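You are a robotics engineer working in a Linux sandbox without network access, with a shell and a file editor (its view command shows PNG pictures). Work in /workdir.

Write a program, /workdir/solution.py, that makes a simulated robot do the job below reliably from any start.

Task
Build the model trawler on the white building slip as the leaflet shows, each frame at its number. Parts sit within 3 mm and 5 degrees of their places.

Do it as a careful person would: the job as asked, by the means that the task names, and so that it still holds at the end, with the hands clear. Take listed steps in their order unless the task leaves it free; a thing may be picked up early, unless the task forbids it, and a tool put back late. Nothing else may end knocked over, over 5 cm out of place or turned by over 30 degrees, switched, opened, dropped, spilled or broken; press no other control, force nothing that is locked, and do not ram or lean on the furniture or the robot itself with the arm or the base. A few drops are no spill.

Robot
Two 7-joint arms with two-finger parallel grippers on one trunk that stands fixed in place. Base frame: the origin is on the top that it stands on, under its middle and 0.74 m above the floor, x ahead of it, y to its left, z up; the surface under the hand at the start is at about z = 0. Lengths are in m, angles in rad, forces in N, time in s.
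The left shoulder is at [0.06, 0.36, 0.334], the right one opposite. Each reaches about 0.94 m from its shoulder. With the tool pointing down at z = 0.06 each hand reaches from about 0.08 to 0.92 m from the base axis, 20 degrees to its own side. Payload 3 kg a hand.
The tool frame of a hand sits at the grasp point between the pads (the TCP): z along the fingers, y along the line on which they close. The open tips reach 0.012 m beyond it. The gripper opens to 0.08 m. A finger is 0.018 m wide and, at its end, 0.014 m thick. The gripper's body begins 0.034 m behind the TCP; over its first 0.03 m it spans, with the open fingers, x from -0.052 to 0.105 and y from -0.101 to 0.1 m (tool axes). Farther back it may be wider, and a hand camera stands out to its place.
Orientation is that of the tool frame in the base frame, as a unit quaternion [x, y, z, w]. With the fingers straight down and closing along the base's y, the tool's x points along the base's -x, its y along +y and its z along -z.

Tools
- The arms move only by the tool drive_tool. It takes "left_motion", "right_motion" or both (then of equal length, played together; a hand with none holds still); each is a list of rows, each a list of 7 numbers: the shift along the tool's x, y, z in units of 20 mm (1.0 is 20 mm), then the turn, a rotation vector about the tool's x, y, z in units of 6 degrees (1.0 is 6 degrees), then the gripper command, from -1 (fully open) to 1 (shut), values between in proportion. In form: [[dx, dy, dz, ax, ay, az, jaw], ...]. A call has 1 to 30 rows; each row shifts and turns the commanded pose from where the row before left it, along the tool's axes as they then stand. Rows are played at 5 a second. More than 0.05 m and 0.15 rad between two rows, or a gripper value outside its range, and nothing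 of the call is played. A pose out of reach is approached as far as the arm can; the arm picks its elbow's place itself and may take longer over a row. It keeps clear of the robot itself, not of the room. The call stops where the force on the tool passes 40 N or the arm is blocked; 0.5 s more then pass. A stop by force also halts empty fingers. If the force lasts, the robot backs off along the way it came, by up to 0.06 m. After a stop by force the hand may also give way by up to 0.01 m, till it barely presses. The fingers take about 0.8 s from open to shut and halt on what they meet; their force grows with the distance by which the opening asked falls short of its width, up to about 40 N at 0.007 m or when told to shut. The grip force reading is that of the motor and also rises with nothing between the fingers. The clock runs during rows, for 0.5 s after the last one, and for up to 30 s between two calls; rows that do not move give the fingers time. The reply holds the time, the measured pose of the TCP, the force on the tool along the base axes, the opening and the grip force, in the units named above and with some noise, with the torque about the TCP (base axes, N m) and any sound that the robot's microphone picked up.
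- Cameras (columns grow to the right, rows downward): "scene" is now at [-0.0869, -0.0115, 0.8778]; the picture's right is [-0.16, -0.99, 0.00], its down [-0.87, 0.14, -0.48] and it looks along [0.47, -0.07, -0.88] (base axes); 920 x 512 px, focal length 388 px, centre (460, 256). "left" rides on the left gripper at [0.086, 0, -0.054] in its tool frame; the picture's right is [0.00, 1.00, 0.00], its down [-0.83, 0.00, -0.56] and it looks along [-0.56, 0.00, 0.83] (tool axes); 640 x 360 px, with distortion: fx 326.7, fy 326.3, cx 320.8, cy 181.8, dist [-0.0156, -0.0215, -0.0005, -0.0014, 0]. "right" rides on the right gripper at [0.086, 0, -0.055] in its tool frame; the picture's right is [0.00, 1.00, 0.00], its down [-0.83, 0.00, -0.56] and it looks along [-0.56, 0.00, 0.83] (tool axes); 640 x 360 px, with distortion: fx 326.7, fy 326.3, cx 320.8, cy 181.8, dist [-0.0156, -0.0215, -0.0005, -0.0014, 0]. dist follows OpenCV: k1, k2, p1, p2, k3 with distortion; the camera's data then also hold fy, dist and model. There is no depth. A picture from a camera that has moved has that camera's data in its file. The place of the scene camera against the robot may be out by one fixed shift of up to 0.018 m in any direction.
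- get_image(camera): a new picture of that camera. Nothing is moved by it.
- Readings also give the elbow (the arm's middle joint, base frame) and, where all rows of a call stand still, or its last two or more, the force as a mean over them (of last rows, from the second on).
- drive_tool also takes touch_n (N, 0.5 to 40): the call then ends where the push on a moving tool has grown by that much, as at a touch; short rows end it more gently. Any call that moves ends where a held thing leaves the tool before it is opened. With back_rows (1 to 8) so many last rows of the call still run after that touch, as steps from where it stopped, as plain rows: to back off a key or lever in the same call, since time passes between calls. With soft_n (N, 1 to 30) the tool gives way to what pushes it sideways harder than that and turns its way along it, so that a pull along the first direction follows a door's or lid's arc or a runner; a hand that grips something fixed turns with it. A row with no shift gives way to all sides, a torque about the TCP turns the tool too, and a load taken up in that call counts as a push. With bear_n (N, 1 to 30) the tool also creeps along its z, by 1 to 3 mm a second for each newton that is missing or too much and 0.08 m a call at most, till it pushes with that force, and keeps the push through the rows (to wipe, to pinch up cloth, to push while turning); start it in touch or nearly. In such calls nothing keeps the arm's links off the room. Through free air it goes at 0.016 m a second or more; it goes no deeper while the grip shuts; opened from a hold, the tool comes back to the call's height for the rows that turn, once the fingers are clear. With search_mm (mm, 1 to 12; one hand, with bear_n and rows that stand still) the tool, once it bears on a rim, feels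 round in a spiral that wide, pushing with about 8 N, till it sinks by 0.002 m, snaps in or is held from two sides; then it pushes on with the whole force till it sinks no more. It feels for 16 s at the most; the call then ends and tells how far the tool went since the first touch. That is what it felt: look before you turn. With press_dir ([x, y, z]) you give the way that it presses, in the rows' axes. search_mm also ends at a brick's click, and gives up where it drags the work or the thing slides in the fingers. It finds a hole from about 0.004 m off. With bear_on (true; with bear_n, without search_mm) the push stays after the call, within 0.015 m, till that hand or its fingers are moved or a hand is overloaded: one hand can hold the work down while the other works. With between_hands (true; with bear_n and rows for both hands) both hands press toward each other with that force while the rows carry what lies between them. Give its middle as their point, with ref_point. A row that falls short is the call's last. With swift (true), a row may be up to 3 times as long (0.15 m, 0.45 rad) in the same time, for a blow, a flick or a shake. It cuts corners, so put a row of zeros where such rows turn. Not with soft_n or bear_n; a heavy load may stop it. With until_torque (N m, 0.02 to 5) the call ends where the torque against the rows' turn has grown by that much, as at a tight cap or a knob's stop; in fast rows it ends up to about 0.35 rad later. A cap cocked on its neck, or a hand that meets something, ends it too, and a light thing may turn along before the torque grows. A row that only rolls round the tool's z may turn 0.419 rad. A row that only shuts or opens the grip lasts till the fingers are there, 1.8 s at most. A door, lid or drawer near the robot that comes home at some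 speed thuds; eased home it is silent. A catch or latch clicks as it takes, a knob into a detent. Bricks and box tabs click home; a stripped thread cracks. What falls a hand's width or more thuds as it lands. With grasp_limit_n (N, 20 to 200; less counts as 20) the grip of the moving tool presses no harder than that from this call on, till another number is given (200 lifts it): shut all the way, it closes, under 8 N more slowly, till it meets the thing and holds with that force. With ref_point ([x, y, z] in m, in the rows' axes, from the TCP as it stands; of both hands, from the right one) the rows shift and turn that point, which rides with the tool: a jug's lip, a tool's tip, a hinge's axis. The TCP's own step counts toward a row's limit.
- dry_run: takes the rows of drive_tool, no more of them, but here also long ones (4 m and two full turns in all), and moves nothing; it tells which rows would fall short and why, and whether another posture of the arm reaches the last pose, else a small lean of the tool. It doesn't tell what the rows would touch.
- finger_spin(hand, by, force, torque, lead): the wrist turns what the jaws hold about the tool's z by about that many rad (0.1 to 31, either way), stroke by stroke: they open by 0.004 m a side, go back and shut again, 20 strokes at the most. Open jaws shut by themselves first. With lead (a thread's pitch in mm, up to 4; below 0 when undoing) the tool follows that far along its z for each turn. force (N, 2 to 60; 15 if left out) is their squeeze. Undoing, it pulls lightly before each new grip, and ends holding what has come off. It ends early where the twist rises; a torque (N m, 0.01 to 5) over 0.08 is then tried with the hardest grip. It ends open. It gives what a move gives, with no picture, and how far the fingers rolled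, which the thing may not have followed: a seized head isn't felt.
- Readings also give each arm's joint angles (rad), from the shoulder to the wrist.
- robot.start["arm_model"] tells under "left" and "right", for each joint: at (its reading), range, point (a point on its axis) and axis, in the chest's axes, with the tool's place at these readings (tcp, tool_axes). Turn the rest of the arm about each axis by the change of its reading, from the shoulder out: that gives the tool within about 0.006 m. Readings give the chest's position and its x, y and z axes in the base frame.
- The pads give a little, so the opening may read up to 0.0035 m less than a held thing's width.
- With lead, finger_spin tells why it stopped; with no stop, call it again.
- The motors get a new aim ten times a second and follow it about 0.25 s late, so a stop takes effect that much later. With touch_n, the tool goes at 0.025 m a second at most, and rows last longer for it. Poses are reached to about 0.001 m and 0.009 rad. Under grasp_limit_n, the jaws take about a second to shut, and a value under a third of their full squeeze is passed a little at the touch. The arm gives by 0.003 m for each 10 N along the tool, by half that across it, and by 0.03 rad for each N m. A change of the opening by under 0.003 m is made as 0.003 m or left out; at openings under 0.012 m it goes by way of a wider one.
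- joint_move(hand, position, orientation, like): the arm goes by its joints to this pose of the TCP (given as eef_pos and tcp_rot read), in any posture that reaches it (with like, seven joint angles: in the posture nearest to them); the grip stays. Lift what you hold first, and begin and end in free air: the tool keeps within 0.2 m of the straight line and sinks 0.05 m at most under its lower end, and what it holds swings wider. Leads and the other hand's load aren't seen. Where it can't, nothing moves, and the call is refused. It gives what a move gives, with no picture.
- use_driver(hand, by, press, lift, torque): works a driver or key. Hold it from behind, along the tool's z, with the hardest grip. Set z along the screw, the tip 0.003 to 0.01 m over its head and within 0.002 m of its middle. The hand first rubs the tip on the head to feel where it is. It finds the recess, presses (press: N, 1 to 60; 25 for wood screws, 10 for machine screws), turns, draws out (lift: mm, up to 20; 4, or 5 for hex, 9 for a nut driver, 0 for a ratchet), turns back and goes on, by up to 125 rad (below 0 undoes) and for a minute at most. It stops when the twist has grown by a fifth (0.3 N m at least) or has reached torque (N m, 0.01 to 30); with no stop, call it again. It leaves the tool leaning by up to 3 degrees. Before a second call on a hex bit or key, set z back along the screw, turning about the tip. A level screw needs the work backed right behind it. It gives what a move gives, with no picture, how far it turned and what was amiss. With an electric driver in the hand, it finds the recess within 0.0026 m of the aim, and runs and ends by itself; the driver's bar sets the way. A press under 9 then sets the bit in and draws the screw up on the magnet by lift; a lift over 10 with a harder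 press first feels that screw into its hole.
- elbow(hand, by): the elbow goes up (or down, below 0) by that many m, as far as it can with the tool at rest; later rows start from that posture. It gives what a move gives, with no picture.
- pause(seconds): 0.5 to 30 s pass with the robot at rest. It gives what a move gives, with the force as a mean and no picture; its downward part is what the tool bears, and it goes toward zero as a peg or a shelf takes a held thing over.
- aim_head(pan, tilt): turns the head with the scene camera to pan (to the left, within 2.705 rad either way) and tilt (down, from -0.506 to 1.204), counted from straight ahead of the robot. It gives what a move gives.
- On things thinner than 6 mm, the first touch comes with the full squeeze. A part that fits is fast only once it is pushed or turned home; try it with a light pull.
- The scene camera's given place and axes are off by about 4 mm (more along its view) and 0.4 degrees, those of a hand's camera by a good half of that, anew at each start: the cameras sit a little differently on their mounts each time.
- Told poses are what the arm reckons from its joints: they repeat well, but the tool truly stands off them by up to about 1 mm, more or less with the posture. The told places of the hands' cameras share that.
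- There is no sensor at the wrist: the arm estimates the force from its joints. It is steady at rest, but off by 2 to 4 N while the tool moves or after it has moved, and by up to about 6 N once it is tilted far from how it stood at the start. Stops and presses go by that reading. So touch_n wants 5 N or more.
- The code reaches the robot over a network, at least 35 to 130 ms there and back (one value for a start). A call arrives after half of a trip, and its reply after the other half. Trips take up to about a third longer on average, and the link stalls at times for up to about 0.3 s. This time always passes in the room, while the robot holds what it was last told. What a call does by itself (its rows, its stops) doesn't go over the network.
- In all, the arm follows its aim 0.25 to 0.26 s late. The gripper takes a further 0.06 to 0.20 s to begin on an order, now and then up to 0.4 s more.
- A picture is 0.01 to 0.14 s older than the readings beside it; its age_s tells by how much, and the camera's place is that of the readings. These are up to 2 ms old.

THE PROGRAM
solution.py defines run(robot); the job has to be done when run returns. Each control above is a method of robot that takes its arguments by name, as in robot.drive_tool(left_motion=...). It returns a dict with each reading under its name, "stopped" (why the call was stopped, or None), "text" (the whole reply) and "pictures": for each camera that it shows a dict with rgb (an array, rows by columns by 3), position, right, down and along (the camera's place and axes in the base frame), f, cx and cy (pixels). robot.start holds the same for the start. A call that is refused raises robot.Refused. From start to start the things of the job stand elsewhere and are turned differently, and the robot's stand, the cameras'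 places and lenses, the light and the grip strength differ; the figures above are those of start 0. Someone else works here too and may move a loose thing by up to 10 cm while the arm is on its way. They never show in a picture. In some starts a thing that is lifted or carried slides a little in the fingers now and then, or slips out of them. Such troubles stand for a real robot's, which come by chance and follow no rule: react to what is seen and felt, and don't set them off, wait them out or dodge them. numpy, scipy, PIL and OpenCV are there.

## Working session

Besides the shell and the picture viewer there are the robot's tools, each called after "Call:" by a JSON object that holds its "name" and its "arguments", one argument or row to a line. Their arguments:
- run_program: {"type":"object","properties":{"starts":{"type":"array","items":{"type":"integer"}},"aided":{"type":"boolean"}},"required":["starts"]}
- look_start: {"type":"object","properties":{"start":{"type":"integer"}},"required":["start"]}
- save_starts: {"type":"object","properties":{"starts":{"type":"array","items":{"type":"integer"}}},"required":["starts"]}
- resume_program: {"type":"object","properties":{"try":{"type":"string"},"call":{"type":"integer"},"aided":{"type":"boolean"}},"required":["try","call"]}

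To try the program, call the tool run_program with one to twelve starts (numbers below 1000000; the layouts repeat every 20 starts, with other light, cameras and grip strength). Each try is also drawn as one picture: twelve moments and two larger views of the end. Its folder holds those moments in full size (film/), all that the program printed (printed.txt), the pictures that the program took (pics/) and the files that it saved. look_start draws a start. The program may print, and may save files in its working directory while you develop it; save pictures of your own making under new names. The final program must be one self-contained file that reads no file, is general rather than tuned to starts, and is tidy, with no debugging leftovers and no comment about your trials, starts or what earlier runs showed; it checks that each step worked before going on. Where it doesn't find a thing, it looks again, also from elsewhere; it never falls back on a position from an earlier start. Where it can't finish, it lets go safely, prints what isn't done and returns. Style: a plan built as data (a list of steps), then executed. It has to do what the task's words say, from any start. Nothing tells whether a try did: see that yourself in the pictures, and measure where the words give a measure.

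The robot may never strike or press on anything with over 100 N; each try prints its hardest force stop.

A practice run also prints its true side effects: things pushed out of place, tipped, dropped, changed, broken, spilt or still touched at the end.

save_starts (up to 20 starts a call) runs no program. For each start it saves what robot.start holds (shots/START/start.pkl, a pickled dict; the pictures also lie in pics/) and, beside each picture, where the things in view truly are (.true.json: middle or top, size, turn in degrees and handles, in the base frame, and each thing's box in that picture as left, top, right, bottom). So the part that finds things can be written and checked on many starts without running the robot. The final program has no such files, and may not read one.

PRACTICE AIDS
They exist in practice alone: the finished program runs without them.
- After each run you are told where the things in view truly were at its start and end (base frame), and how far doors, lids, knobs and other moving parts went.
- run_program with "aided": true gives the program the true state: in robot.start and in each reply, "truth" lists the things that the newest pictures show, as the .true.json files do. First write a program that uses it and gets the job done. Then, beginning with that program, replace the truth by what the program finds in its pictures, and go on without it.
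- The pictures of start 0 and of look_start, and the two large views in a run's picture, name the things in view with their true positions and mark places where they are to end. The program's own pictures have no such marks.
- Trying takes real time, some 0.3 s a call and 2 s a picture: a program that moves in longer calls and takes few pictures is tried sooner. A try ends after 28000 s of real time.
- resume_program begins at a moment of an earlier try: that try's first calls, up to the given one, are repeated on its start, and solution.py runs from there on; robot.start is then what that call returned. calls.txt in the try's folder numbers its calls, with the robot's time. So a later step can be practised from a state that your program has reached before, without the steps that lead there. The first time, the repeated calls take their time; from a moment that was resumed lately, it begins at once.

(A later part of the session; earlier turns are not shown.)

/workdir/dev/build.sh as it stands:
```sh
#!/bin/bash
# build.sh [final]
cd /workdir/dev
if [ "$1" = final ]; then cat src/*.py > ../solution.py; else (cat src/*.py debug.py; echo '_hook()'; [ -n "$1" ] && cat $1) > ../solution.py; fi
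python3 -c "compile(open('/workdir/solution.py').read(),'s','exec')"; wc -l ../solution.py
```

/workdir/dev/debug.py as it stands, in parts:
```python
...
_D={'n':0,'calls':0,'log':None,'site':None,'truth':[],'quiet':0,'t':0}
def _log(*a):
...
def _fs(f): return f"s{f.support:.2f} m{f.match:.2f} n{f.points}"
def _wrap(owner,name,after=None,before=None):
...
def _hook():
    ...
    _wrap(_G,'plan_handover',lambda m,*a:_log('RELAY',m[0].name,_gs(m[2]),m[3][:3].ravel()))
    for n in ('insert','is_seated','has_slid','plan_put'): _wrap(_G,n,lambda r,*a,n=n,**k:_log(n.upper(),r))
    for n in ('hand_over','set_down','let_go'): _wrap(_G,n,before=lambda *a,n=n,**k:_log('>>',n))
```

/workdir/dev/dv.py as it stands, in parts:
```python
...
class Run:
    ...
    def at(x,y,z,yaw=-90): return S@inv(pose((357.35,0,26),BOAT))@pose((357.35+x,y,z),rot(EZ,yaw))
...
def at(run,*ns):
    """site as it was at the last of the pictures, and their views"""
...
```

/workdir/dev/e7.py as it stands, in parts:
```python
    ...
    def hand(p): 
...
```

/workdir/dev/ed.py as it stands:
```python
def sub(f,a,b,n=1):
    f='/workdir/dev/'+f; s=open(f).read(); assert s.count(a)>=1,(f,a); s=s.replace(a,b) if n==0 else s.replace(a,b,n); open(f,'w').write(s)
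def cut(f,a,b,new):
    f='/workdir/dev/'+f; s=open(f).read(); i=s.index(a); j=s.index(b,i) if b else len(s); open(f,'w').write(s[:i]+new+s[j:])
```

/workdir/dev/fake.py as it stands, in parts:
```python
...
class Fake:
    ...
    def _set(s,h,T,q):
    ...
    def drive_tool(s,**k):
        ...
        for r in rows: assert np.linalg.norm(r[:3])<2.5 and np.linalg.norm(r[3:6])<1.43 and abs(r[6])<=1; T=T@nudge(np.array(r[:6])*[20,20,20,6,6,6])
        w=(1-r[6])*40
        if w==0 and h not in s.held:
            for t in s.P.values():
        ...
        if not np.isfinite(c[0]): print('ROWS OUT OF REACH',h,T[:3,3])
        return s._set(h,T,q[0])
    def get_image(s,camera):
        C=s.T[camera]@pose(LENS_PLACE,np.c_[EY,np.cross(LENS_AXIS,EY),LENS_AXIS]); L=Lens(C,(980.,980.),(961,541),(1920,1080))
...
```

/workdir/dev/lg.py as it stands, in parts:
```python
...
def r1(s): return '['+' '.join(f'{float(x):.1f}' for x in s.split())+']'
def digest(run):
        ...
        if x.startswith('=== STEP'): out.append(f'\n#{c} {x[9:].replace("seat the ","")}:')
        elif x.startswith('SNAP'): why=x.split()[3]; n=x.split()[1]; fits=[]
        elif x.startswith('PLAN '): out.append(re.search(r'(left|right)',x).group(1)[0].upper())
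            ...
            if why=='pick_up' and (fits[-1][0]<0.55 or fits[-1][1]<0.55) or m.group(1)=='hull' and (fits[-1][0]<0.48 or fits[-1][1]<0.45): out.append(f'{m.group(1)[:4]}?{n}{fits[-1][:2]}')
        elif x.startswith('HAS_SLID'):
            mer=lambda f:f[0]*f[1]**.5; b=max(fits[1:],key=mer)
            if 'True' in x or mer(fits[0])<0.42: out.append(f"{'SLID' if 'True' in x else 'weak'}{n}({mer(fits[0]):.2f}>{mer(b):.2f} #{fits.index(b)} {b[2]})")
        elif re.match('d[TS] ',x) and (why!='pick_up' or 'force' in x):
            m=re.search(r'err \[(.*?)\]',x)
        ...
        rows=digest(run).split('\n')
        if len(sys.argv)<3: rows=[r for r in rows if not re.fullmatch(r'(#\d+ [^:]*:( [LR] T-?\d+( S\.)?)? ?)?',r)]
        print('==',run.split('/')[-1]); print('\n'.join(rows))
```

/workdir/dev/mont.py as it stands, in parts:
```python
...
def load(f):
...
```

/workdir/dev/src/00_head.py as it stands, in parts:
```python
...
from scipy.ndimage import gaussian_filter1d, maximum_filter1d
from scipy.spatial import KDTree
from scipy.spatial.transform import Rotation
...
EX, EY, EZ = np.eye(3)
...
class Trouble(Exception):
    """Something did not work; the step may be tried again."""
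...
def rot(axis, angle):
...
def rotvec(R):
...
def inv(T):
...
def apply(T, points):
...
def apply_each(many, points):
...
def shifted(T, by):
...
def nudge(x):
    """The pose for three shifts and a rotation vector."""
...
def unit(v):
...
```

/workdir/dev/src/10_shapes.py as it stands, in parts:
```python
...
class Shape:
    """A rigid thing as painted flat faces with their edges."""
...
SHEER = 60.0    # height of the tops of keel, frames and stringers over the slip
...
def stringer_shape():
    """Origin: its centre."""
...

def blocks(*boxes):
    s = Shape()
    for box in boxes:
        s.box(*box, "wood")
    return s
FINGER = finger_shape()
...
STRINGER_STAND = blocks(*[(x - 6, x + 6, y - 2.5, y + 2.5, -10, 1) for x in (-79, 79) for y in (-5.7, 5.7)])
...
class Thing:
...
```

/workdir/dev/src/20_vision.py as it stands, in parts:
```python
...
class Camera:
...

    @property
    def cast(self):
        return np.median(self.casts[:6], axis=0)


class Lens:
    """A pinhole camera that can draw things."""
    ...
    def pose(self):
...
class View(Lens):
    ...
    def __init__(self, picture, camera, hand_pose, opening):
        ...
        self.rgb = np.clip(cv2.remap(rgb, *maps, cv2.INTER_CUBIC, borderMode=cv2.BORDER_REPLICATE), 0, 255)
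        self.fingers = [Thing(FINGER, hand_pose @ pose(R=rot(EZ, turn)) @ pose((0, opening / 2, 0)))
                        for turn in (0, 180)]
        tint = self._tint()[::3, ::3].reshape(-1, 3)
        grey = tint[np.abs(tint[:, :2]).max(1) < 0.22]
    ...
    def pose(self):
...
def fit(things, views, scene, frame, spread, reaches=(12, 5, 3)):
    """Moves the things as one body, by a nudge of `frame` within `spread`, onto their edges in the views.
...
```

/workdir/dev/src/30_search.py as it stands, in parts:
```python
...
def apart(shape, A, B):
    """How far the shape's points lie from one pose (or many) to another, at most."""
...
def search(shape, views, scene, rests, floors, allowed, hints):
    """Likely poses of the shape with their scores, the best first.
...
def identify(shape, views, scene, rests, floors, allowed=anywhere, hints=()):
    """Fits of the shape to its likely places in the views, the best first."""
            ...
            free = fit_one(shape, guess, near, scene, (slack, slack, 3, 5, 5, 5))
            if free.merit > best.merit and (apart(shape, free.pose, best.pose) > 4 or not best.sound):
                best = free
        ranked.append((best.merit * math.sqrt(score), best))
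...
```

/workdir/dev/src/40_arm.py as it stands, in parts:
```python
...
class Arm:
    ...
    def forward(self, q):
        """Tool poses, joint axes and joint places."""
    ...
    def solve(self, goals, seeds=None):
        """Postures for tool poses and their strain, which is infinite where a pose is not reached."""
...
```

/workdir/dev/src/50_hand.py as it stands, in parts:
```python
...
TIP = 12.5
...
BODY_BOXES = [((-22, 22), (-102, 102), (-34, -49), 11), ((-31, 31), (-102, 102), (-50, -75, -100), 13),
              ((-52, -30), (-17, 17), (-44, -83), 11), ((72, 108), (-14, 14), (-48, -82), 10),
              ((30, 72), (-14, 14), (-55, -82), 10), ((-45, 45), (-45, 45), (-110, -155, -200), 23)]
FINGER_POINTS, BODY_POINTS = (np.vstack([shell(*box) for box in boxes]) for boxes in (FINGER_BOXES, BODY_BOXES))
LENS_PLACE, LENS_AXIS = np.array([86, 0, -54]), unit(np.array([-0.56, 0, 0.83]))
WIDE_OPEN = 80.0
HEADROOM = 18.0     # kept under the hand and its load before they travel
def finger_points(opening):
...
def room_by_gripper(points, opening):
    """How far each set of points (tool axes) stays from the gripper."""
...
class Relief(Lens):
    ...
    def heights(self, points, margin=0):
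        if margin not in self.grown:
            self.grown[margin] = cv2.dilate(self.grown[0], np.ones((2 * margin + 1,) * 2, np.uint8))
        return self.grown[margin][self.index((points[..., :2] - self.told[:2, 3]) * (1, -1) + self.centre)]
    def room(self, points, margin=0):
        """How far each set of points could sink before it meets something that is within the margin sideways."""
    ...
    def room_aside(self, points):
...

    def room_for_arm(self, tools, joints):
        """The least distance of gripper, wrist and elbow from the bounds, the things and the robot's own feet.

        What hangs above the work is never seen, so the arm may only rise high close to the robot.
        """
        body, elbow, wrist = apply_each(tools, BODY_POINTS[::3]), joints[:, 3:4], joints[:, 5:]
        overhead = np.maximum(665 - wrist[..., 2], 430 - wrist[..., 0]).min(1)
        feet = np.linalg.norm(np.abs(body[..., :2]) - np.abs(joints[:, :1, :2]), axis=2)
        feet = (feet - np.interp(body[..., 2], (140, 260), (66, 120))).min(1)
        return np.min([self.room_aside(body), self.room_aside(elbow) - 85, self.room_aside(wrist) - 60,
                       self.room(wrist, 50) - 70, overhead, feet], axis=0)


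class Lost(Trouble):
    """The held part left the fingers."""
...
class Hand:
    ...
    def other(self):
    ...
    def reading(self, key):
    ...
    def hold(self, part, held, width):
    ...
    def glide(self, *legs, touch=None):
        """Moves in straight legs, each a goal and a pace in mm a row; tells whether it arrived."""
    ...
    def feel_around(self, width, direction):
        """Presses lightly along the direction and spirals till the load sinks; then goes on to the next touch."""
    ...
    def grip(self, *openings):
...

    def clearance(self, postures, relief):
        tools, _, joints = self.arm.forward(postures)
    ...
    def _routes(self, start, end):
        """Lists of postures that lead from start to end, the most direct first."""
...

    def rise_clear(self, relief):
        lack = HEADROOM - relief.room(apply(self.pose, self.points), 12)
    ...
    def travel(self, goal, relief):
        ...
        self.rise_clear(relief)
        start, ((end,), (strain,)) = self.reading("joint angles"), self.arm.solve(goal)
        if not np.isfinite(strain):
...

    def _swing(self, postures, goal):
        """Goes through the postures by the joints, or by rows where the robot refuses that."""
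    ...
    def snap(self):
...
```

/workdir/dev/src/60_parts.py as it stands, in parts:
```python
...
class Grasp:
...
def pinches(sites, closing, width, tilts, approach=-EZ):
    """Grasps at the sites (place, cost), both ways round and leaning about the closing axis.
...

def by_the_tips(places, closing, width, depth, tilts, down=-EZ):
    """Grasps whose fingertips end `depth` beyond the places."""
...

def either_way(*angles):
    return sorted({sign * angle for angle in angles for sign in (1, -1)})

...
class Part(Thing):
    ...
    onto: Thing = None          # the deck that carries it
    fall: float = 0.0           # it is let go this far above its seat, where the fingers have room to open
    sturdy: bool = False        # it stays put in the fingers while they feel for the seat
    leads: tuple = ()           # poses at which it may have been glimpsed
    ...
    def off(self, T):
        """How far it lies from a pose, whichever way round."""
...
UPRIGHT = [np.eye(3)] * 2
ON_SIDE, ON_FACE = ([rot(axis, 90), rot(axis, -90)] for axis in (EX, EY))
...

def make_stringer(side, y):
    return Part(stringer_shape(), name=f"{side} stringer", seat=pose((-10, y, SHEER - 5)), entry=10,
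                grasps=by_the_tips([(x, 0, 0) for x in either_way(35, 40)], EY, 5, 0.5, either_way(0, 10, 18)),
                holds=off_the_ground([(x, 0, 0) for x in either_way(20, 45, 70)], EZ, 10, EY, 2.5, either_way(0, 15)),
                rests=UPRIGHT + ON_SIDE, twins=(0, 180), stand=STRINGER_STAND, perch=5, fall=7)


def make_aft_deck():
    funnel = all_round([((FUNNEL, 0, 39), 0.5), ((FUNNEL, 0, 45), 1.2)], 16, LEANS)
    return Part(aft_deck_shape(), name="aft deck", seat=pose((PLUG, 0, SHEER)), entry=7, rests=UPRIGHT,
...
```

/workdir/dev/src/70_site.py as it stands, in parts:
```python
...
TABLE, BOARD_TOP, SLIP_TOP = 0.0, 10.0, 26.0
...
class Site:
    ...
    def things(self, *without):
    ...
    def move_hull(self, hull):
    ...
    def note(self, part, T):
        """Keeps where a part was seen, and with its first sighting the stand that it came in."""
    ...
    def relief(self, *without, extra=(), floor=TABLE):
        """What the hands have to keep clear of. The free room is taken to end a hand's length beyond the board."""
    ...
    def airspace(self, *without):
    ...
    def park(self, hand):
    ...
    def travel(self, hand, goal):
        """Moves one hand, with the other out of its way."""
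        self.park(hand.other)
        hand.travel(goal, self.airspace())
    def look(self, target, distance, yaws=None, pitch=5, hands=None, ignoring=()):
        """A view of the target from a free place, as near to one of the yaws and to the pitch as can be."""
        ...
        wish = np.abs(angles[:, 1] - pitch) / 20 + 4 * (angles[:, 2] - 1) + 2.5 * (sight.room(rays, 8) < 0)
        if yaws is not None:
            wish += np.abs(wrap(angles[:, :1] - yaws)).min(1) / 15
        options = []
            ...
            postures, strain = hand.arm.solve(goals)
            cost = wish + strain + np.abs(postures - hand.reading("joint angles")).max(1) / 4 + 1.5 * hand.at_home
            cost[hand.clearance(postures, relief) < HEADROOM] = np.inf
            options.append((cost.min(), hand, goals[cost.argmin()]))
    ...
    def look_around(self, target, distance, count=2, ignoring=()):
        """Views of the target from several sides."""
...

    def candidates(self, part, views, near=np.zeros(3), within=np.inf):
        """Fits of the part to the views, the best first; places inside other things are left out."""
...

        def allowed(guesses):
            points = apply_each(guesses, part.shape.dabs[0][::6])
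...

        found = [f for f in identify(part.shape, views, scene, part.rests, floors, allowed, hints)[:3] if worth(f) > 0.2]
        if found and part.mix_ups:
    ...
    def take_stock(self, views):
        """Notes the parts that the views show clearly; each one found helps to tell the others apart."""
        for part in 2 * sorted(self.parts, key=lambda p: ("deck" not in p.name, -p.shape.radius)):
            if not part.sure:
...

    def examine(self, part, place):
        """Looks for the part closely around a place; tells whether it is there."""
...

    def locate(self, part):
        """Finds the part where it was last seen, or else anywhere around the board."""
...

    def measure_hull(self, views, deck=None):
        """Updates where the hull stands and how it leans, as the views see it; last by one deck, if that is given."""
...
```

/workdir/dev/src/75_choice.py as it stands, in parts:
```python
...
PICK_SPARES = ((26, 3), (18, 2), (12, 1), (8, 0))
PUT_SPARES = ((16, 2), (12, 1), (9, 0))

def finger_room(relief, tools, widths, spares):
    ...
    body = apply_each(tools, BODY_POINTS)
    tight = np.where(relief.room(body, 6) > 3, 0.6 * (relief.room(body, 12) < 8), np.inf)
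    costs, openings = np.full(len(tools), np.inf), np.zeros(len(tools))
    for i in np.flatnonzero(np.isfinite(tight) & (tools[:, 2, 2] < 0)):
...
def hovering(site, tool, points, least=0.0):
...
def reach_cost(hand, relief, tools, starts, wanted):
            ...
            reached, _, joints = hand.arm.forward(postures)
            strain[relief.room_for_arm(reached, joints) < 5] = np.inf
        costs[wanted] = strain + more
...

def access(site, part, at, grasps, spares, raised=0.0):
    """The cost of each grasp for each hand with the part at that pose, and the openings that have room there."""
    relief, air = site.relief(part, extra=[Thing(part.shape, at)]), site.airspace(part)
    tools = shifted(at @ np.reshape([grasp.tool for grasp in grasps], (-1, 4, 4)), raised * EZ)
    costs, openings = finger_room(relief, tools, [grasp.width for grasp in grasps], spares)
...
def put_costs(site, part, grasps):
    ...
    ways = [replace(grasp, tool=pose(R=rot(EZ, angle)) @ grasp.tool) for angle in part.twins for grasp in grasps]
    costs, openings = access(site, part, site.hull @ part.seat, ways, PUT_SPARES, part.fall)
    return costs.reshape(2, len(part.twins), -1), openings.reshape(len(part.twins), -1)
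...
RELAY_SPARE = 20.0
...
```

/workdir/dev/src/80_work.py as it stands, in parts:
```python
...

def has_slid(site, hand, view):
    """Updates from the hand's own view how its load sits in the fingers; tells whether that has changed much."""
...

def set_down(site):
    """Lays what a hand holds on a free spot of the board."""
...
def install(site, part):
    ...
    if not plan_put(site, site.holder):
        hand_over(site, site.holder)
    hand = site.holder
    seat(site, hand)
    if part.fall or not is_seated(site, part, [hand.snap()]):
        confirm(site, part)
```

```bash
cd /workdir/dev; export OMP_NUM_THREADS=1 OPENBLAS_NUM_THREADS=1
python3 - <<'EOF'
from ed import *
sub('src/30_search.py','''            if free.merit > best.merit and (apart(shape, free.pose, best.pose) > 4 or not best.sound):
''','''            leans = free.pose[2, :3] @ best.pose[2, :3] < math.cos(math.radians(3))
            if free.merit > best.merit and (leans or not best.sound):
''')
cut('src/70_site.py','''    def candidates(''','''        def allowed(''','''    def candidates(self, part, views, near=np.zeros(3), within=np.inf, in_stand=False):
        """Fits of the part to the views, the best first; places in the air or inside other things are left out."""
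        scene, ground = self.things(part), self.relief(part, *self.stands)
        rests, floors, hints = part.rests, [TABLE, BOARD_TOP, BOARD_TOP, BOARD_TOP + part.perch], list(part.leads)
        if in_stand:
            rests, floors = rests[:1], floors[-1:]
        elif part.pose is not None:
            floors += [SLIP_TOP, SLIP_TOP + SHEER, SLIP_TOP + apply(part.seat, part.shape.outline)[:, 2].min()]
            hints = [part.pose, self.hull @ part.seat] + [s.pose for s in self.stands if s.shape is part.stand]

''')
sub('src/70_site.py','identify(part.shape, views, scene, part.rests, floors, allowed, hints)','identify(part.shape, views, scene, rests, floors, allowed, hints)')
cut('src/70_site.py','''        for part in 2 * sorted(''','''    def examine(''','''        order = sorted(self.parts, key=lambda p: ("deck" not in p.name, -p.shape.radius))
        for first, part in itertools.product((True, False), order):
            if not part.sure:
                found = self.candidates(part, views, in_stand=first and part.stand)
                part.leads += tuple(f.pose for f in found[:1] if f.merit > 0.25)
                if found and found[0].sound and found[0].points >= 100 and found[0].pose[2, 2] > 0.9 and first:
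                    self.note(part, found[0].pose)

''')
EOF
(python3 b3.py '011*,013*' 0 > /tmp/o0 2>&1 &) ; python3 b3.py '011*,013*' 1 > /tmp/o1 2>&1; sleep 10; cat /tmp/o0 /tmp/o1
```

```text
011_start1 27s 
011_start16 27s 
013_start0 26s 
013_start15 27s mast open e999.0 [2, 2]
013_start17 28s 
013_start3 29s wheelhouse open e999.0 [0, 0]
011_start13 25s 
011_start5 28s frame 7 open e999.0 [2, 1]
013_start13 26s mast open e999.0 [1, 1, 1]
013_start16 27s frame 3 sure e3.0 [476.3 307.4  59.8] yaw 179.7 tilt 0.1 | mast open e999.0 [3, 6]
013_start2 27s 
013_start4 26s 
```

```bash
cd /workdir/dev; export OMP_NUM_THREADS=1 OPENBLAS_NUM_THREADS=1
python3 - <<'EOF'
from ed import *
cut('src/70_site.py','''        order = sorted(self.parts, key=lambda p: ("deck"''','''    def examine(''','''        for part in sorted(self.parts, key=lambda p: ("deck" not in p.name, -p.shape.radius)):
            found = self.candidates(part, views, in_stand=bool(part.stand))
            part.leads = [f.pose for f in found[:2] if f.merit > 0.25]
            if found and found[0].sound and found[0].points >= 100 and found[0].pose[2, 2] > 0.9:
                self.note(part, found[0].pose)

''')
cut('src/70_site.py','''    def locate(''','''    def measure_hull(''','''    def follow_up(self, part, leads):
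        """Looks closely at each pose, or at the ground under it, till the part is found."""
        ground = self.relief(part)
        places = [apply(lead, part.shape.middle) for lead in leads]
        return any(self.examine(part, np.r_[p[:2], min(p[2], ground.heights(p, 8) + 30)]) for p in places)

    def locate(self, part):
        """Finds the part where it was last seen, or else anywhere around the board."""
        if self.follow_up(part, part.leads if part.pose is None else [part.pose]):
            return
        last = (self.slip if part.pose is None else part).pose[:3, 3]
        spots = apply(self.board.pose, [(x, y, 0) for x in (-340, 0, 340) for y in (90, -90)])
        for spot in sorted(spots, key=lambda p: np.linalg.norm(p - last)):
            found = self.candidates(part, self.look_around(spot, 330), spot, 330)
            if self.follow_up(part, [f.pose for f in found[:2] if f.merit > 0.25]):
                return
        raise Trouble(f"the {part.name} is nowhere to be seen")

''')
EOF
python3 lg.py 013_start2 | tail -8; grep -n "no clear way" -B12 ../runs/013_start2/log.txt | head -40 | cut -c1-220; cat w2.py
```

```text
== 013_start2
#62 frame 2: L SLID22(0.31>0.73 #7 [1.8 -0.3 -1.7 0.0 5.3 0.1]) T25 S. SLID24(0.57>0.71 #3 [-0.2 0.2 -0.4 -0.0 2.9 -0.3]) hull?25(0.43, 0.84) 
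#87 frame 3: L SLID27(0.70>0.76 #8 [1.7 -0.5 -7.4 -0.0 0.9 0.1]) T25 S. 
#107 frame 4: R hull?32(0.44, 0.8) T-0 
#158 frame 7: L T-0 SLID45(0.65>0.73 #3 [2.8 -0.1 -2.3 -0.0 1.6 -0.0]) T48 S. T24 S. T24 S. INSERT=no T46 S. T22 S. 
#210 port stringer: R !!#212/49 joint_move was refused: it found no way there; nothing moved !!#217/49 the right hand did not arrive: it fell short R !!#227/53 joint_move was refused: it found no way there; nothing moved !!#238/54 the right hand has no clear way !!#238/54 the right hand has no clear way !!#238/54 the right hand has no clear way !!#238/54 the right hand has no clear way !!#238/54 the right hand has no clear way 
#238 take the hands away: >>set_down !!#238/54 the right hand has no clear way >>set_down !!#238/54 the right hand has no clear way >>set_down !!#238/54 the right hand has no clear way t=483
632-#230 t468   d r [228.5 242.9 118.3] err [-0.2  0.3  0.1] [-0.3 -0.1 -0.1] F [0.  0.7 0.3] w79.9 
633-#231 t470   d r [223.4 250.4 105.5] err [ 0.3  0.  -0.1] [-0.   0.  -0.2] F [-0.3 -0.4  0.6] w79.9 
634-#232 t471   d r [218.3 257.5  92.5] err [ 0.6 -0.1 -0.1] [ 0.1 -0.1 -0.2] F [0.  0.4 0.4] w79.9 
635-#233 t472   d r [216.4 260.   87.5] err [ 0.2 -1.1  2.2] [ 0.  -0.3  2. ] F [ 0.6 -0.4  0.3] w79.9 
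636-#234 t473   grip (np.float64(31.0),) 30.7 0.1 F [ 0.6 -0.4  0.4]
637-#235 t473 SNAP 54 right pick_up  TRUE port stringer d[ 0.6 -0.  -0.3] yaw -90.0 tilt 0 TRUE keel d[ 0.1  0.1 -0. ] yaw -90.0 tilt 3
638-#235 t473   FIT port stringer s0.93 m0.93 n143 d [-0.01  0.03 -0.02 -0.    0.05 -0.23] [216.4 225.1  20.3] yaw -0.2 tilt 0.0
639-#236 t479   dT r [216.6 260.1  32.3] err [ 0.9 -1.2  1.5] [-0.1 -0.2  2.2] F [-0.3  0.6  1.8] w30.7 
640-#237 t480   grip (0,) 3.8 34.3 F [-2.5 -0.7  2.2]
641-#238 t483   d r [216.6 260.1  93.6] err [ 0.5 -1.1  2.4] [-0.1 -0.1  1.9] F [-0.3 -0.8  2. ] w3.8 
642-#238 t483 PLAN_PUT 14.0
643-#238 t483 PLAN_PUT 14.0
644:#238 t483 !!TROUBLE the right hand has no clear way
645-#238 t483 PLAN_PUT 14.0
646-#238 t483 PLAN_PUT 14.0
647:#238 t483 !!TROUBLE the right hand has no clear way
648-#238 t483 PLAN_PUT 14.0
649-#238 t483 PLAN_PUT 14.0
650:#238 t483 !!TROUBLE the right hand has no clear way
651-#238 t483 PLAN_PUT 14.0
652-#238 t483 PLAN_PUT 14.0
653:#238 t483 !!TROUBLE the right hand has no clear way
654-#238 t483 PLAN_PUT 14.0
655-#238 t483 PLAN_PUT 14.0
656:#238 t483 !!TROUBLE the right hand has no clear way
657-#238 t483 === STEP take the hands away
658-#238 t483 >> set_down
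659:#238 t483 !!TROUBLE the right hand has no clear way
660-#238 t483 >> set_down
661:#238 t483 !!TROUBLE the right hand has no clear way
662-#238 t483 >> set_down
663:#238 t483 !!TROUBLE the right hand has no clear way
from dv import *
import dv
d=sys.argv[1]; n=int(sys.argv[2]); s=Site(dv._Rob(n))
f=sorted(glob.glob(d+'/[0-9]*.pkl'))[int(sys.argv[3]) if len(sys.argv)>3 else -1]; a=pickle.load(open(f,'rb')); restore(s,a['site']); s.hands[0].rig.readings=a['state']
p=next(p for p in s.parts if not p.placed); print(p.name,say(p.pose),'lean',s.lean,say(s.hull))
c,o=pick_costs(s,p,p.grasps); print('pick',np.sort(c,1)[:,:12]); c2,o=put_costs(s,p,p.grasps); print('put',np.sort(c2.min(1),1)[:,:12]); print('sum',np.sort(c+c2.min(1),1)[:,:8])
if p.holds: print('holds',np.sort(pick_costs(s,p,p.holds)[0],1)[:,:12])
if os.environ.get('V'):
    rel=s.relief(); T=p.pose@np.array([g.tool for g in p.grasps]); print(finger_room(rel,T,[g.width for g in p.grasps],PICK_SPARES))
    print(T[:,:3,3].T); print(T[:,:2,2].T); print(T[:,:2,0].T)
    for h in s.hands:
        for dz in (0,30,60):
            q,st=h.arm.solve(shifted(T,dz*EZ)); r,_,j=h.arm.forward(q); print(h.name,dz,st,rel.room_for_arm(r,j).round())
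    b=apply_each(T,BODY_POINTS); print(rel.room(b,6)); d=b[1,:,2]-rel.heights(b[1],6); print(b[1][d.argmin()]); print([(q.name,q.placed,q.pose[:3,3].round()) for q in s.parts])
```

```bash
cd /workdir/dev; export OMP_NUM_THREADS=1 OPENBLAS_NUM_THREADS=1
cat > z1.py <<'EOF'
from dv import *
s,(v,)=at('013_start2',54); h=s.hands[1]; p=part(s,'port')
T=shifted(h.pose,(0,0,-55)); h.hold(p,inv(T)@p.pose,5); s.hands[0].rig.readings['right_width']=0.004
print(plan_put(s,h)); goal=hovering(s,s.hull@p.seat@inv(h.held),h.points); rel=s.airspace()
start=h.reading('joint angles'); end=h.arm.solve(goal)[0][0]; print(start,end,goal[:3,3],h.clearance(np.array([start,end]),rel), h.pose[:3,3],h.arm.forward(start[None])[0][0,:3,3])
for k,route in enumerate(h._routes(start,end)):
    legs=np.vstack([np.linspace(a,b,3+int(np.abs(b-a).max()/0.03)) for a,b in zip([start]+route,route)])
    c=h.clearance(legs,rel); t,_,j=h.arm.forward(legs)
    if k%6==0: print(k,len(route),c.min().round(1),c.argmin(),len(c),rel.room_for_arm(t,j).min().round(1),t[c.argmin(),:3,3])
EOF
python3 z1.py; python3 lg.py 013_start3 | tail -4 | cut -c1-900
```

```text
14.0
[ 1.32  0.61  0.01  1.87 -0.01  0.67 -0.27] [ 1.03  0.42 -0.01  2.07 -0.06  0.62 -0.53] [375.02 144.24 127.14] [10.07 20.16] [216.7 258.9  89.6] [216.35 259.11  89.23]
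0 1 -0.9 5 12 10.1 [294.85 213.28 107.41]
6 4 -7.9 4 25 -7.9 [216.35 259.11 129.23]
12 4 -12.4 7 26 10.1 [294.18 241.38  95.75]
18 4 10.1 0 27 10.1 [216.35 259.11  89.23]
24 4 -45.5 8 34 -45.5 [166.35 259.11 179.23]
30 4 -59.5 7 34 -59.5 [106.35 259.11  89.23]
36 4 -59.5 7 34 -59.5 [106.35 259.11 129.23]
42 4 -63.0 7 37 -63.0 [120.01 261.   168.32]
48 4 -24.6 6 40 -24.6 [217.74 264.   170.75]
54 4 -6.9 6 42 -6.9 [242.85 264.57 163.05]
60 4 9.7 1 44 9.7 [225.07 261.29 100.03]
66 4 -49.2 12 50 -49.2 [180.5  267.66 254.26]
72 4 -66.8 14 51 -66.8 [120.46 264.99 282.12]
== 013_start3
#28 find all parts: !!#52/24 the left hand has no clear way !!#68/32 the left hand has no clear way !!#119/56 the wheelhouse is nowhere to be seen 
#119 take the hands away: >>set_down t=243
```

```bash
cd /workdir/dev; export OMP_NUM_THREADS=1 OPENBLAS_NUM_THREADS=1
python3 - <<'EOF'
from ed import *
# --- vision: fingers helper
sub('src/20_vision.py','''        self.fingers = [Thing(FINGER, hand_pose @ pose(R=rot(EZ, turn)) @ pose((0, opening / 2, 0)))
                        for turn in (0, 180)]
''','''        self.fingers = fingers_at(hand_pose, opening)
''')
open('/workdir/dev/src/10_shapes.py','a').write('''def fingers_at(tool, opening):
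    return [Thing(FINGER, tool @ pose(R=rot(EZ, turn)) @ pose((0, opening / 2, 0))) for turn in (0, 180)]


''')
sub('src/10_shapes.py','''def blocks(*boxes):
    s = Shape()
    for box in boxes:
        s.box(*box, "wood")''','''def blocks(*boxes, paint="wood"):
    s = Shape()
    for box in boxes:
        s.box(*box, paint)''')
# --- hand
sub('src/50_hand.py','''LENS_PLACE, LENS_AXIS =''','''BODY = blocks(*[(*xs, *ys, min(zs), max(zs)) for xs, ys, zs, _ in BODY_BOXES], paint=None)
LENS_PLACE, LENS_AXIS =''')
sub('src/50_hand.py','''            self.grown[margin] = cv2.dilate(self.grown[0], np.ones((2 * margin + 1,) * 2, np.uint8))''',
'''            grow = cv2.dilate if margin > 0 else cv2.erode
            self.grown[margin] = grow(self.grown[0], np.ones((2 * abs(margin) + 1,) * 2, np.uint8))''')
cut('src/50_hand.py','''    def room_for_arm(''','''class Lost(''','''    def room_for_arm(self, tools, joints):
        """The distances of gripper, wrist and elbow from the bounds, the things and the robot's own feet.

        What hangs above the work is never seen, so the arm may only rise high close to the robot.
        """
        body, elbow, wrist = apply_each(tools, BODY_POINTS[::3]), joints[:, 3:4], joints[:, 5:]
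        overhead = np.maximum(665 - wrist[..., 2], 430 - wrist[..., 0]).min(1)
        feet = np.linalg.norm(np.abs(body[..., :2]) - np.abs(joints[:, :1, :2]), axis=2)
        feet = (feet - np.interp(body[..., 2], (130, 190, 260), (76, 88, 120))).min(1)
        return np.array([self.room_aside(body), self.room_aside(elbow) - 85, self.room_aside(wrist) - 60,
                         self.room(wrist, 50) - 70, overhead, feet])


''')
sub('src/75_choice.py','relief.room_for_arm(reached, joints) < 5','relief.room_for_arm(reached, joints).min(0) < 5')
cut('src/50_hand.py','''    def clearance(''','''    def rise_clear(''','''    def _balls(self, postures):
        """Centres and radii of balls that cover the forearm, the gripper and its load."""
        tools, _, joints = self.arm.forward(postures)
        forearm, points = np.linspace(joints[:, 3], joints[:, 5], 7, axis=1), self.points[::11]
        return np.hstack([forearm, apply_each(tools, points)]), np.r_[np.full(7, 60), np.full(len(points), 12)]

    def clearance(self, postures, relief):
        """How much room there is in each posture, one row for each kind of obstacle."""
        tools, _, joints = self.arm.forward(postures)
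        rooms = [relief.room(apply_each(tools, self.points), 8), *relief.room_for_arm(tools, joints)]
        if not self.other.at_home:
            (mine, radii), ((yours,), more) = self._balls(postures), self.other._balls(self.other.posture[None])
            rooms.append([(cdist(centres, yours) - radii[:, None] - more).min() for centres in mine])
        return np.array(rooms)

    def _routes(self, start, end):
        """Lists of postures that lead from start to end, the most direct first."""
        yield [end]
        ends = self.arm.forward(np.array([start, end]))[0][:, :3, 3]
        detours = itertools.product((0, -50, 50, -110, 110), (0, -120, 120), (0, 40, 90, 150, 220))
        for detour, shares in itertools.product(sorted(detours, key=np.linalg.norm), ([0.5], [0.25, 0.75], [0, 0.5, 1])):
            shares = np.array(shares)[:, None]
            seeds = start + shares * (end - start)
            stops = self.arm.forward(seeds)[0]
            places = ends[0] + shares * (ends[1] - ends[0]) + detour
            outward = (places - self.arm.shoulder) * (1, 1, 0)
            stops[:, :3, 3] = places + unit(outward) * np.maximum(315 - np.linalg.norm(outward, axis=1), 0)[:, None]
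            postures, strain = self.arm.solve(stops, seeds)
            if np.isfinite(strain).all():
                yield [*postures, end]

''')
cut('src/50_hand.py','''        start, ((end,), (strain,)) =''','''    def _swing(''','''        start, ((end,), (strain,)) = self.posture, self.arm.solve(goal)
        if not np.isfinite(strain):
            raise Trouble(f"the {self.name} hand cannot reach {goal[:3, 3].round()}")
        wanted = np.minimum(8, self.clearance(np.array([start, end]), relief).min(1) - 2)
        least_lack, way = 7, None
        for route in self._routes(start, end):
            legs = [np.linspace(a, b, 3 + int(np.abs(b - a).max() / 0.03)) for a, b in zip([start] + route, route)]
            lack = (wanted - self.clearance(np.vstack(legs), relief).min(1)).max()
            if lack < least_lack:
                least_lack, way = lack, legs
            if lack <= 0:
                break
        if not way:
            raise Trouble(f"the {self.name} hand has no clear way")
        for leg in way:
            self._swing(leg, goal if leg is way[-1] else self.arm.forward(leg[-1:])[0][0])

''')
sub('src/50_hand.py','''    @property
    def opening(self):''','''    @property
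    def posture(self):
        return self.reading("joint angles")

    @property
    def opening(self):''')
sub('src/00_head.py','from scipy.spatial import KDTree','from scipy.spatial.distance import cdist')
# --- site
sub('src/70_site.py','''        """Moves one hand, with the other out of its way."""
        self.park(hand.other)''','''        """Moves one hand; the other makes way, unless it holds a part."""
        if not hand.other.load:
            self.park(hand.other)''')
sub('src/70_site.py','''        if yaws is not None:
            wish +=''','''        if self.holder:
            wish += 5 * (room_by_gripper(apply(inv(self.holder.pose), rays), WIDE_OPEN) < 5)
        if yaws is not None:
            wish +=''')
sub('src/70_site.py','''np.abs(postures - hand.reading("joint angles")).max(1)''','np.abs(postures - hand.posture).max(1)')
sub('src/70_site.py','hand.clearance(postures, relief) < HEADROOM','hand.clearance(postures, relief).min(0) < HEADROOM')
# --- choice
sub('src/75_choice.py','PUT_SPARES = ((16, 2), (12, 1), (9, 0))','PUT_SPARES = ((16, 2), (12, 1), (9, 0), (3.5, -1))')
sub('src/75_choice.py','''    tight = np.where(relief.room(body, 6) > 3, 0.6 * (relief.room(body, 12) < 8), np.inf)
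''','''    tight = 0.6 * (relief.room(body, 12) < 8) + 0.8 * (relief.room(body, 6) < 3)
    tight[relief.room(body, 2) < 3] = np.inf
''')
sub('src/75_choice.py','def access(site, part, at, grasps, spares, raised=0.0):','def access(site, part, at, grasps, spares):')
sub('src/75_choice.py','tools = shifted(at @ np.reshape([grasp.tool for grasp in grasps], (-1, 4, 4)), raised * EZ)','tools = at @ np.reshape([grasp.tool for grasp in grasps], (-1, 4, 4))')
sub('src/75_choice.py','ways, PUT_SPARES, part.fall)','ways, PUT_SPARES)')
# --- parts
sub('src/60_parts.py','''    fall: float = 0.0           # it is let go this far above its seat, where the fingers have room to open
''','')
cut('src/60_parts.py','''def by_the_tips(''','''def either_way(''','''def by_the_tips(sites, closing, width, depth, tilts, down=-EZ):
    """Grasps whose fingertips end `depth` beyond the sites."""
    grasps = []
    for (place, cost), tilt in itertools.product(sites, tilts):
        reach = TIP * math.cos(math.radians(tilt)) + 9 * abs(math.sin(math.radians(tilt)))
        grasps += pinches([(place + (depth - reach) * down, cost)], closing, width, [tilt], down)
    return grasps


def off_the_ground(places, closing, width, normal, depth, tilts):
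    """Grasps on a part that lies on either of two faces, which are `depth` from the places; the first is best."""
    sites = [(place, math.dist(place, places[0]) / 30) for place in places]
    return [replace(grasp, grounded=True) for down in (normal, -normal)
            for grasp in by_the_tips(sites, closing, width, depth - 1.5, tilts, down)]


''')
sub('src/60_parts.py','''    return sorted({sign * angle for angle in angles for sign in (1, -1)})''','''    return sorted({sign * angle for angle in angles for sign in (1, -1)}, key=abs)''')
cut('src/60_parts.py','''def make_stringer(''','''def make_aft_deck(''','''def make_stringer(side, y):
    sites = [((x, 0, 0), abs(x) / 12) for x in either_way(0, 4, 36)]
    return Part(stringer_shape(), name=f"{side} stringer", seat=pose((-10, y, SHEER - 5)), entry=10,
                grasps=by_the_tips(sites, EY, 5, 4.5, either_way(0, 10, 18)),
                holds=off_the_ground([(x, 0, 0) for x in either_way(0, 25, 45)], EZ, 10, EY, 2.5, either_way(0, 15)),
                rests=UPRIGHT + ON_SIDE, twins=(0, 180), stand=STRINGER_STAND, perch=5)


''')
# --- work
cut('src/80_work.py','''def has_slid(''','''def set_down(''','''def fit_load(site, hand, views, slides, spread):
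    """The best fit of the held part, tried from each slide: sideways, downward and turned between the pads."""
    part, tool = hand.load, hand.pose
    scene = site.things(part) + [Thing(BODY, tool), *fingers_at(tool, hand.opening)]
    sideways = unit(np.cross(tool[:3, 1], 0.01 * tool[:3, 2] - EZ))
    pads = pose(tool[:3, 3], np.c_[sideways, tool[:3, 1], np.cross(sideways, tool[:3, 1])])
    fits = []
    for aside, sunk, turn in slides:
        frame = pads @ nudge(np.array([aside, 0, sunk, 0, turn, 0]))
        fits.append(fit([Thing(part.shape, frame @ inv(pads) @ part.pose)], views, scene, frame, spread))
        fits[-1].pose = fits[-1].pose @ inv(pads) @ part.pose
    return max(fits, key=lambda f: f.merit)


def sits_as_gripped(site, hand, view):
    """Whether the hand's own view shows the part where it should be in the fingers."""
    kept = fit_load(site, hand, [view], [(0, 0, 0)], (0.7, 1, 0.7, 0.2, 0.7, 0.2))
    slid = fit_load(site, hand, [view], itertools.product([0], (0, 6), either_way(0, 9, 20)), (0.7, 1, 3, 0.2, 4, 0.2))
    if not kept.sound or slid.merit > kept.merit + 0.06 and hand.load.off(slid.pose) > 3:
        return False
    hand.hold(hand.load, shifted(hand.held, kept.change[1] * EY), hand.width)
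    return True


def measure_load(site, hand, side_view):
    """Finds from both cameras how the part sits in the fingers; tells whether they show it clearly."""
    part, views = hand.load, [hand.snap(), side_view]
    best = fit_load(site, hand, views, [(0, 0, 0)], (0.7, 0.7, 0.7, 0.2, 0.7, 0.2))
    for slides in (itertools.product([0], (0, 7), either_way(0, 10)),
                   itertools.product(either_way(0, 10), (0, 10), either_way(0, 20, 35, 55))):
        slid = fit_load(site, hand, views, slides, (3, 0.7, 3, 1, 4, 1))
        if slid.sound and (not best.sound or slid.merit > best.merit + 0.04 and part.off(slid.pose) > 2):
            best = slid
            hand.hold(part, inv(hand.pose) @ slid.pose, hand.width)
        if best.merit > 0.55:
            break
    return best.sound


def inspect_load(site, hand):
    """Lets the other hand look at the held part from the side."""
    part = hand.load
    closing = math.degrees(math.atan2(hand.pose[1, 1], hand.pose[0, 1]))
    yaws = [closing + angle for angle in either_way(0, 30, 150, 180)]
    target = (apply(part.pose, part.shape.middle) + hand.pose[:3, 3]) / 2 - 10 * EZ
    measure_load(site, hand, site.look(target, 240, yaws, -25, [hand.other]))


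def insert(site, hand):
    """Lowers the held part into its seat by feel; tells whether the hand got there."""
    part, axes = hand.load, site.hull[:3, :3]
    home = site.hull @ part.seat @ inv(hand.held)

    def above(height, x=0.0, y=0.0):
        return shifted(home, axes @ (x, y, height))

    def offset():
        return (hand.pose - home)[:3, 3] @ axes

    def is_in():
        return offset()[2] < min(0.4 * part.entry, 8)

    hand.glide((above(part.entry + 10), 8), (above(part.entry + 5), 3), touch=6)
    for k, (x, y) in enumerate(OFFERS[:3] if part.sturdy else OFFERS):
        if k:
            hand.glide((shifted(hand.aim, 2 * axes[:, 2]), 3), (above(offset()[2] + 2, x, y), 3))
        hand.glide((above(-1.5, x, y), 3), touch=6)
        if part.sturdy and not is_in():
            hand.feel_around(1.5 + k, -axes[:, 2])
        elif offset()[2] < -1.2:
            hand.glide((above(-7, x, y), 1), touch=5)
        if is_in():
            along, _, height = offset()
            hand.hold(part, inv(above(height - np.clip(height, -1, 1), along)) @ site.hull @ part.seat, hand.width)
            return True
    return False


def let_go(site, hand, opening):
    """Stands the hull upright by the held part, opens the fingers and draws them away."""
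    part = hand.load
    site.move_hull(site.upright)
    hand.glide((shifted(site.hull @ part.seat @ inv(hand.held), 0.3 * EZ), 1.5))
    hand.load, part.pose, part.placed = None, site.hull @ part.seat, True
    hand.grip(opening)
    hand.glide((shifted(hand.aim, 12 * EZ), 4), (hovering(site, hand.aim, hand.points, 35), 10))


def present(site, hand):
    """Carries the held part to above its seat; returns the opening for letting go there."""
    part, opening = hand.load, plan_put(site, hand)
    if not opening:
        raise Trouble(f"the {part.name} cannot be seated as it is held")
    site.travel(hand, hovering(site, site.hull @ part.seat @ inv(hand.held), hand.points))
    return opening


def seat(site, hand):
    """Carries the held part to the hull, seats it and lets go."""
    part = hand.load
    for attempt in range(3):
        opening, view = present(site, hand), hand.snap()
        if attempt or not sits_as_gripped(site, hand, view):
            inspect_load(site, hand)
            opening, view = present(site, hand), hand.snap()
        site.measure_hull([view], part.onto)
        if insert(site, hand):
            return let_go(site, hand, opening)
        hand.glide((shifted(hand.aim, (part.entry + 3) * site.hull[:3, 2]), 5))
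    set_down(site)
    raise Trouble(f"the {part.name} does not go into its seat")


def hand_over(site, giver):
    """Passes the held part to the other hand, which takes it so that it can be seated."""
    part, taker = giver.load, giver.other
    hold = Grasp(inv(giver.held), giver.width, 0)
    _, _, grasp, place = plan_handover(site, part, [hold], np.array([[0 if h is giver else np.inf] for h in site.hands]))
    site.travel(giver, place @ hold.tool)
    taker.grip(WIDE_OPEN)
    site.travel(taker, part.pose @ grasp.tool @ STAND_OFF)
    waiting = taker.aim
    try:
        if not measure_load(site, giver, taker.snap()):
            raise Trouble(f"the {part.name} does not sit in the fingers as it should")
        tool = part.pose @ grasp.tool
        taker.grip(grasp.width + RELAY_SPARE)
        if not taker.glide((tool @ pose((0, 0, -45)), 5), (tool, 4), touch=9):
            raise Trouble(f"the fingers met something on their way to the {part.name}")
        close_on(taker, part, grasp, grasp.width + RELAY_SPARE)
    except Trouble:
        taker.glide((waiting, 8))
        raise
    giver.load = None
    giver.grip(min(hold.width + 12, WIDE_OPEN))
    giver.glide((giver.aim @ STAND_OFF, 8))


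''')
sub('src/80_work.py','''    if part.fall or not is_seated(site, part, [hand.snap()]):''','''    if not is_seated(site, part, [hand.snap()]) or "stringer" in part.name:''')
sub('src/80_work.py','''        hand_over(site, site.holder)
''','''        try:
            hand_over(site, site.holder)
        except Trouble:
            set_down(site)
            raise
''')
sub('src/70_site.py','''    @property
    def holder(self):''','''    @property
    def upright(self):
        return self.hull @ pose(R=rot(EX, -self.lean))

    @property
    def holder(self):''')
sub('debug.py',"('insert','is_seated','has_slid','plan_put')","('insert','is_seated','sits_as_gripped','measure_load','plan_put')")
sub('debug.py',"for n in ('hand_over','set_down','let_go')","_wrap(_G,'fit_load',lambda f,s,h,v,*a:(_D.update(quiet=0),_log('  LOAD',len(v),_fs(f),f'merit {f.merit:.2f} off {h.load.off(f.pose):.1f} d',apply(f.pose,h.load.shape.middle)-apply(h.load.pose,h.load.shape.middle),rotvec((inv(h.pose)@f.pose@inv(h.held))[:3,:3]))),_q)\n    for n in ('hand_over','set_down','let_go','inspect_load')")
EOF
tail -8 src/10_shapes.py; ./build.sh; (timeout 560 python3 fake.py 2 > /tmp/o0 2>&1 &); timeout 560 python3 fake.py 3 2>&1 | tail -20; cat /tmp/o0
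```

```text
@dataclass(eq=False)
class Thing:
    shape: Shape
    pose: np.ndarray = None
def fingers_at(tool, opening):
    return [Thing(FINGER, tool @ pose(R=rot(EZ, turn)) @ pose((0, opening / 2, 0))) for turn in (0, 180)]


2086 ../solution.py
seat the keel: the keel does not sit in its place
seat the keel: the keel does not sit in its place
seat the keel: the keel does not sit in its place
seat the keel: the keel does not sit in its place
seat the keel: the keel does not sit in its place
seat the keel: the keel does not sit in its place
Not done: seat the keel; seat the frame 1; seat the frame 2; seat the frame 3; seat the frame 4; seat the frame 5; seat the frame 6; seat the frame 7; seat the port stringer; seat the starboard stringer; seat the aft deck; seat the fore deck; seat the wheelhouse; seat the mast
85.00692200660706 218.45856544777038
seat the keel: the keel does not sit in its place
seat the keel: the keel does not sit in its place
seat the keel: the keel does not sit in its place
seat the keel: the keel does not sit in its place
seat the keel: the keel does not sit in its place
seat the keel: the keel does not sit in its place
Not done: seat the keel; seat the frame 1; seat the frame 2; seat the frame 3; seat the frame 4; seat the frame 5; seat the frame 6; seat the frame 7; seat the port stringer; seat the starboard stringer; seat the aft deck; seat the fore deck; seat the wheelhouse; seat the mast
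84.51369881629944 211.9981865902556
```

```bash
cd /workdir/dev; export OMP_NUM_THREADS=1 OPENBLAS_NUM_THREADS=1
python3 - <<'EOF'
from ed import *
sub('src/10_shapes.py','''    pose: np.ndarray = None
def fingers_at''','''    pose: np.ndarray = None


def fingers_at''')
sub('fake.py','''        w=(1-r[6])*40
''','''        w=(1-r[6])*40; stop=None
        if 'touch_n' in k:
            lack=10-apply(T,finger_points(20))[:,2].min()
            if h in s.held:
                t,H,_=s.held[h]; key=next(a for a,b in s.P.items() if b is t); Q=T@H
                lack={'s0':81,'s1':81,'wh':121,'mast':152}.get(key,86)-Q[2,3] if (np.abs(Q-s.P['slip'].pose)[:2,3]<(45,170)).all() else 10-apply(Q,t.shape.outline)[:,2].min()
            if lack>0: T=shifted(T,lack*EZ); stop='touch'
''')
sub('fake.py','''        return s._set(h,T,q[0])
''','''        s._set(h,T,q[0]); s.st['stopped']=stop; return s.st
''')
EOF
(timeout 560 python3 fake.py 2 > /tmp/o0 2>&1 &); timeout 560 python3 fake.py 3 2>&1 | tail -20; cat /tmp/o0
```

```text
The trawler is built.
82.0259690284729 386.5302888698612
The trawler is built.
80.05850338935852 366.83403043111457
```

```bash
cd /workdir/dev; grep -E "PLAN |RELAY|>>|TROUBLE|MEASURE" /tmp/fake3/log.txt | grep -v let_go | cut -c1-200 | tail -12
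python3 - <<'EOF'
from ed import *
cut('lg.py',"        elif x.startswith('HAS_SLID'):","        elif re.match('d[TS] '","""        elif x.startswith('LOAD'):
            m=re.match(r'LOAD \\d s(\\S+) m(\\S+) n\\d+ merit (\\S+) off (\\S+) d \\[(.*?)\\] \\[(.*?)\\]',x); loads.append((float(m.group(3)),m.group(4),r1(m.group(5)),m.group(6).split()[1]))
        elif x.startswith('SITS') or x.startswith('MEASURE_LOAD'):
            if 'False' in x or x[0]=='M': out.append(f"{'SUSP' if x[0]=='S' else 'MEAS'+x[13]}{n}({loads[0][0]:.2f}"+''.join(f'>{b[0]:.2f} {b[2]} {b[3]}deg' for b in loads[1:])+')')
""")
sub('lg.py',"n=x.split()[1]; fits=[]","n=x.split()[1]; fits=[]; loads=[]")
sub('lg.py',"elif re.match('d[TS] ',x) and (why!='pick_up' or 'force' in x):","elif re.match('d[TS] ',x) and (x[1]=='S' or re.search(r'w[\\d.]+ \\S',x)):")
sub('lg.py',r"( [LR] T-?\d+( S\.)?)?",r"( [LR]( T-?\d+)?( S\.?)?)?")
EOF
./build.sh
```

```text
#144 t209 PLAN frame 7 [417.5 360.   60.1] yaw 179.9 tilt 0.1 left at [  0. -17.  -5.] x [-0.  1.  0.] z [ 0.  0. -1.] cost 0.85 open 30.0
#161 t237 PLAN port stringer [217.6 224.9  20.2] yaw -90.0 tilt 0.1 right at [0. 0. 8.] x [ 1. -0.  0.] z [ 0.  0. -1.] cost 0.00 open 31.0
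#184 t265 PLAN starboard stringer [217.5 -44.8  20.1] yaw -90.0 tilt 0.1 right at [0. 0. 8.] x [ 1. -0.  0.] z [ 0.  0. -1.] cost 0.00 open 31.0
#203 t286 PLAN aft deck [475.4 173.7  10. ] yaw -90.0 tilt 0.0 right at [-41.4   0.   39. ] x [ 0.5  -0.87  0.  ] z [ 0.  0. -1.] cost 0.50 open 42.0
#220 t304 PLAN fore deck [475.4  20.4  10. ] yaw -90.0 tilt 0.0 right at [ 0.  0. 21.] x [-0.    0.99  0.14] z [ 0.    0.14 -0.99] cost 0.62 open 46.0
#237 t325 RELAY right at [ 0.  0. 19.] x [-1.  0.  0.] z [ 0.  0. -1.] cost 0.60 [  0.49   0.85  -0.2  379.09  -0.72   0.52   0.46   0.21   0.5   -0.08   0.86 262.15]
#237 t325 PLAN wheelhouse [ 400.8 -325.    20. ] yaw 94.8 tilt 86.0 right at [ 9.  0. -6.] x [ 0. -0.  1.] z [-1.  0.  0.] cost 0.00 open 62.0
#243 t334 >> hand_over
#243 t334 RELAY right at [ 0.  0. 19.] x [-1.  0.  0.] z [ 0.  0. -1.] cost 0.60 [  0.49   0.85  -0.2  379.09  -0.72   0.52   0.46   0.21   0.5   -0.08   0.86 262.15]
#248 t341 MEASURE_LOAD True
#262 t361 PLAN mast [ 487.2 -225.    72.3] yaw 25.4 tilt 0.0 right at [0. 0. 8.] x [ 1. -0.  0.] z [ 0.  0. -1.] cost 1.20 open 35.0
#277 t384 >> set_down
2088 ../solution.py
```

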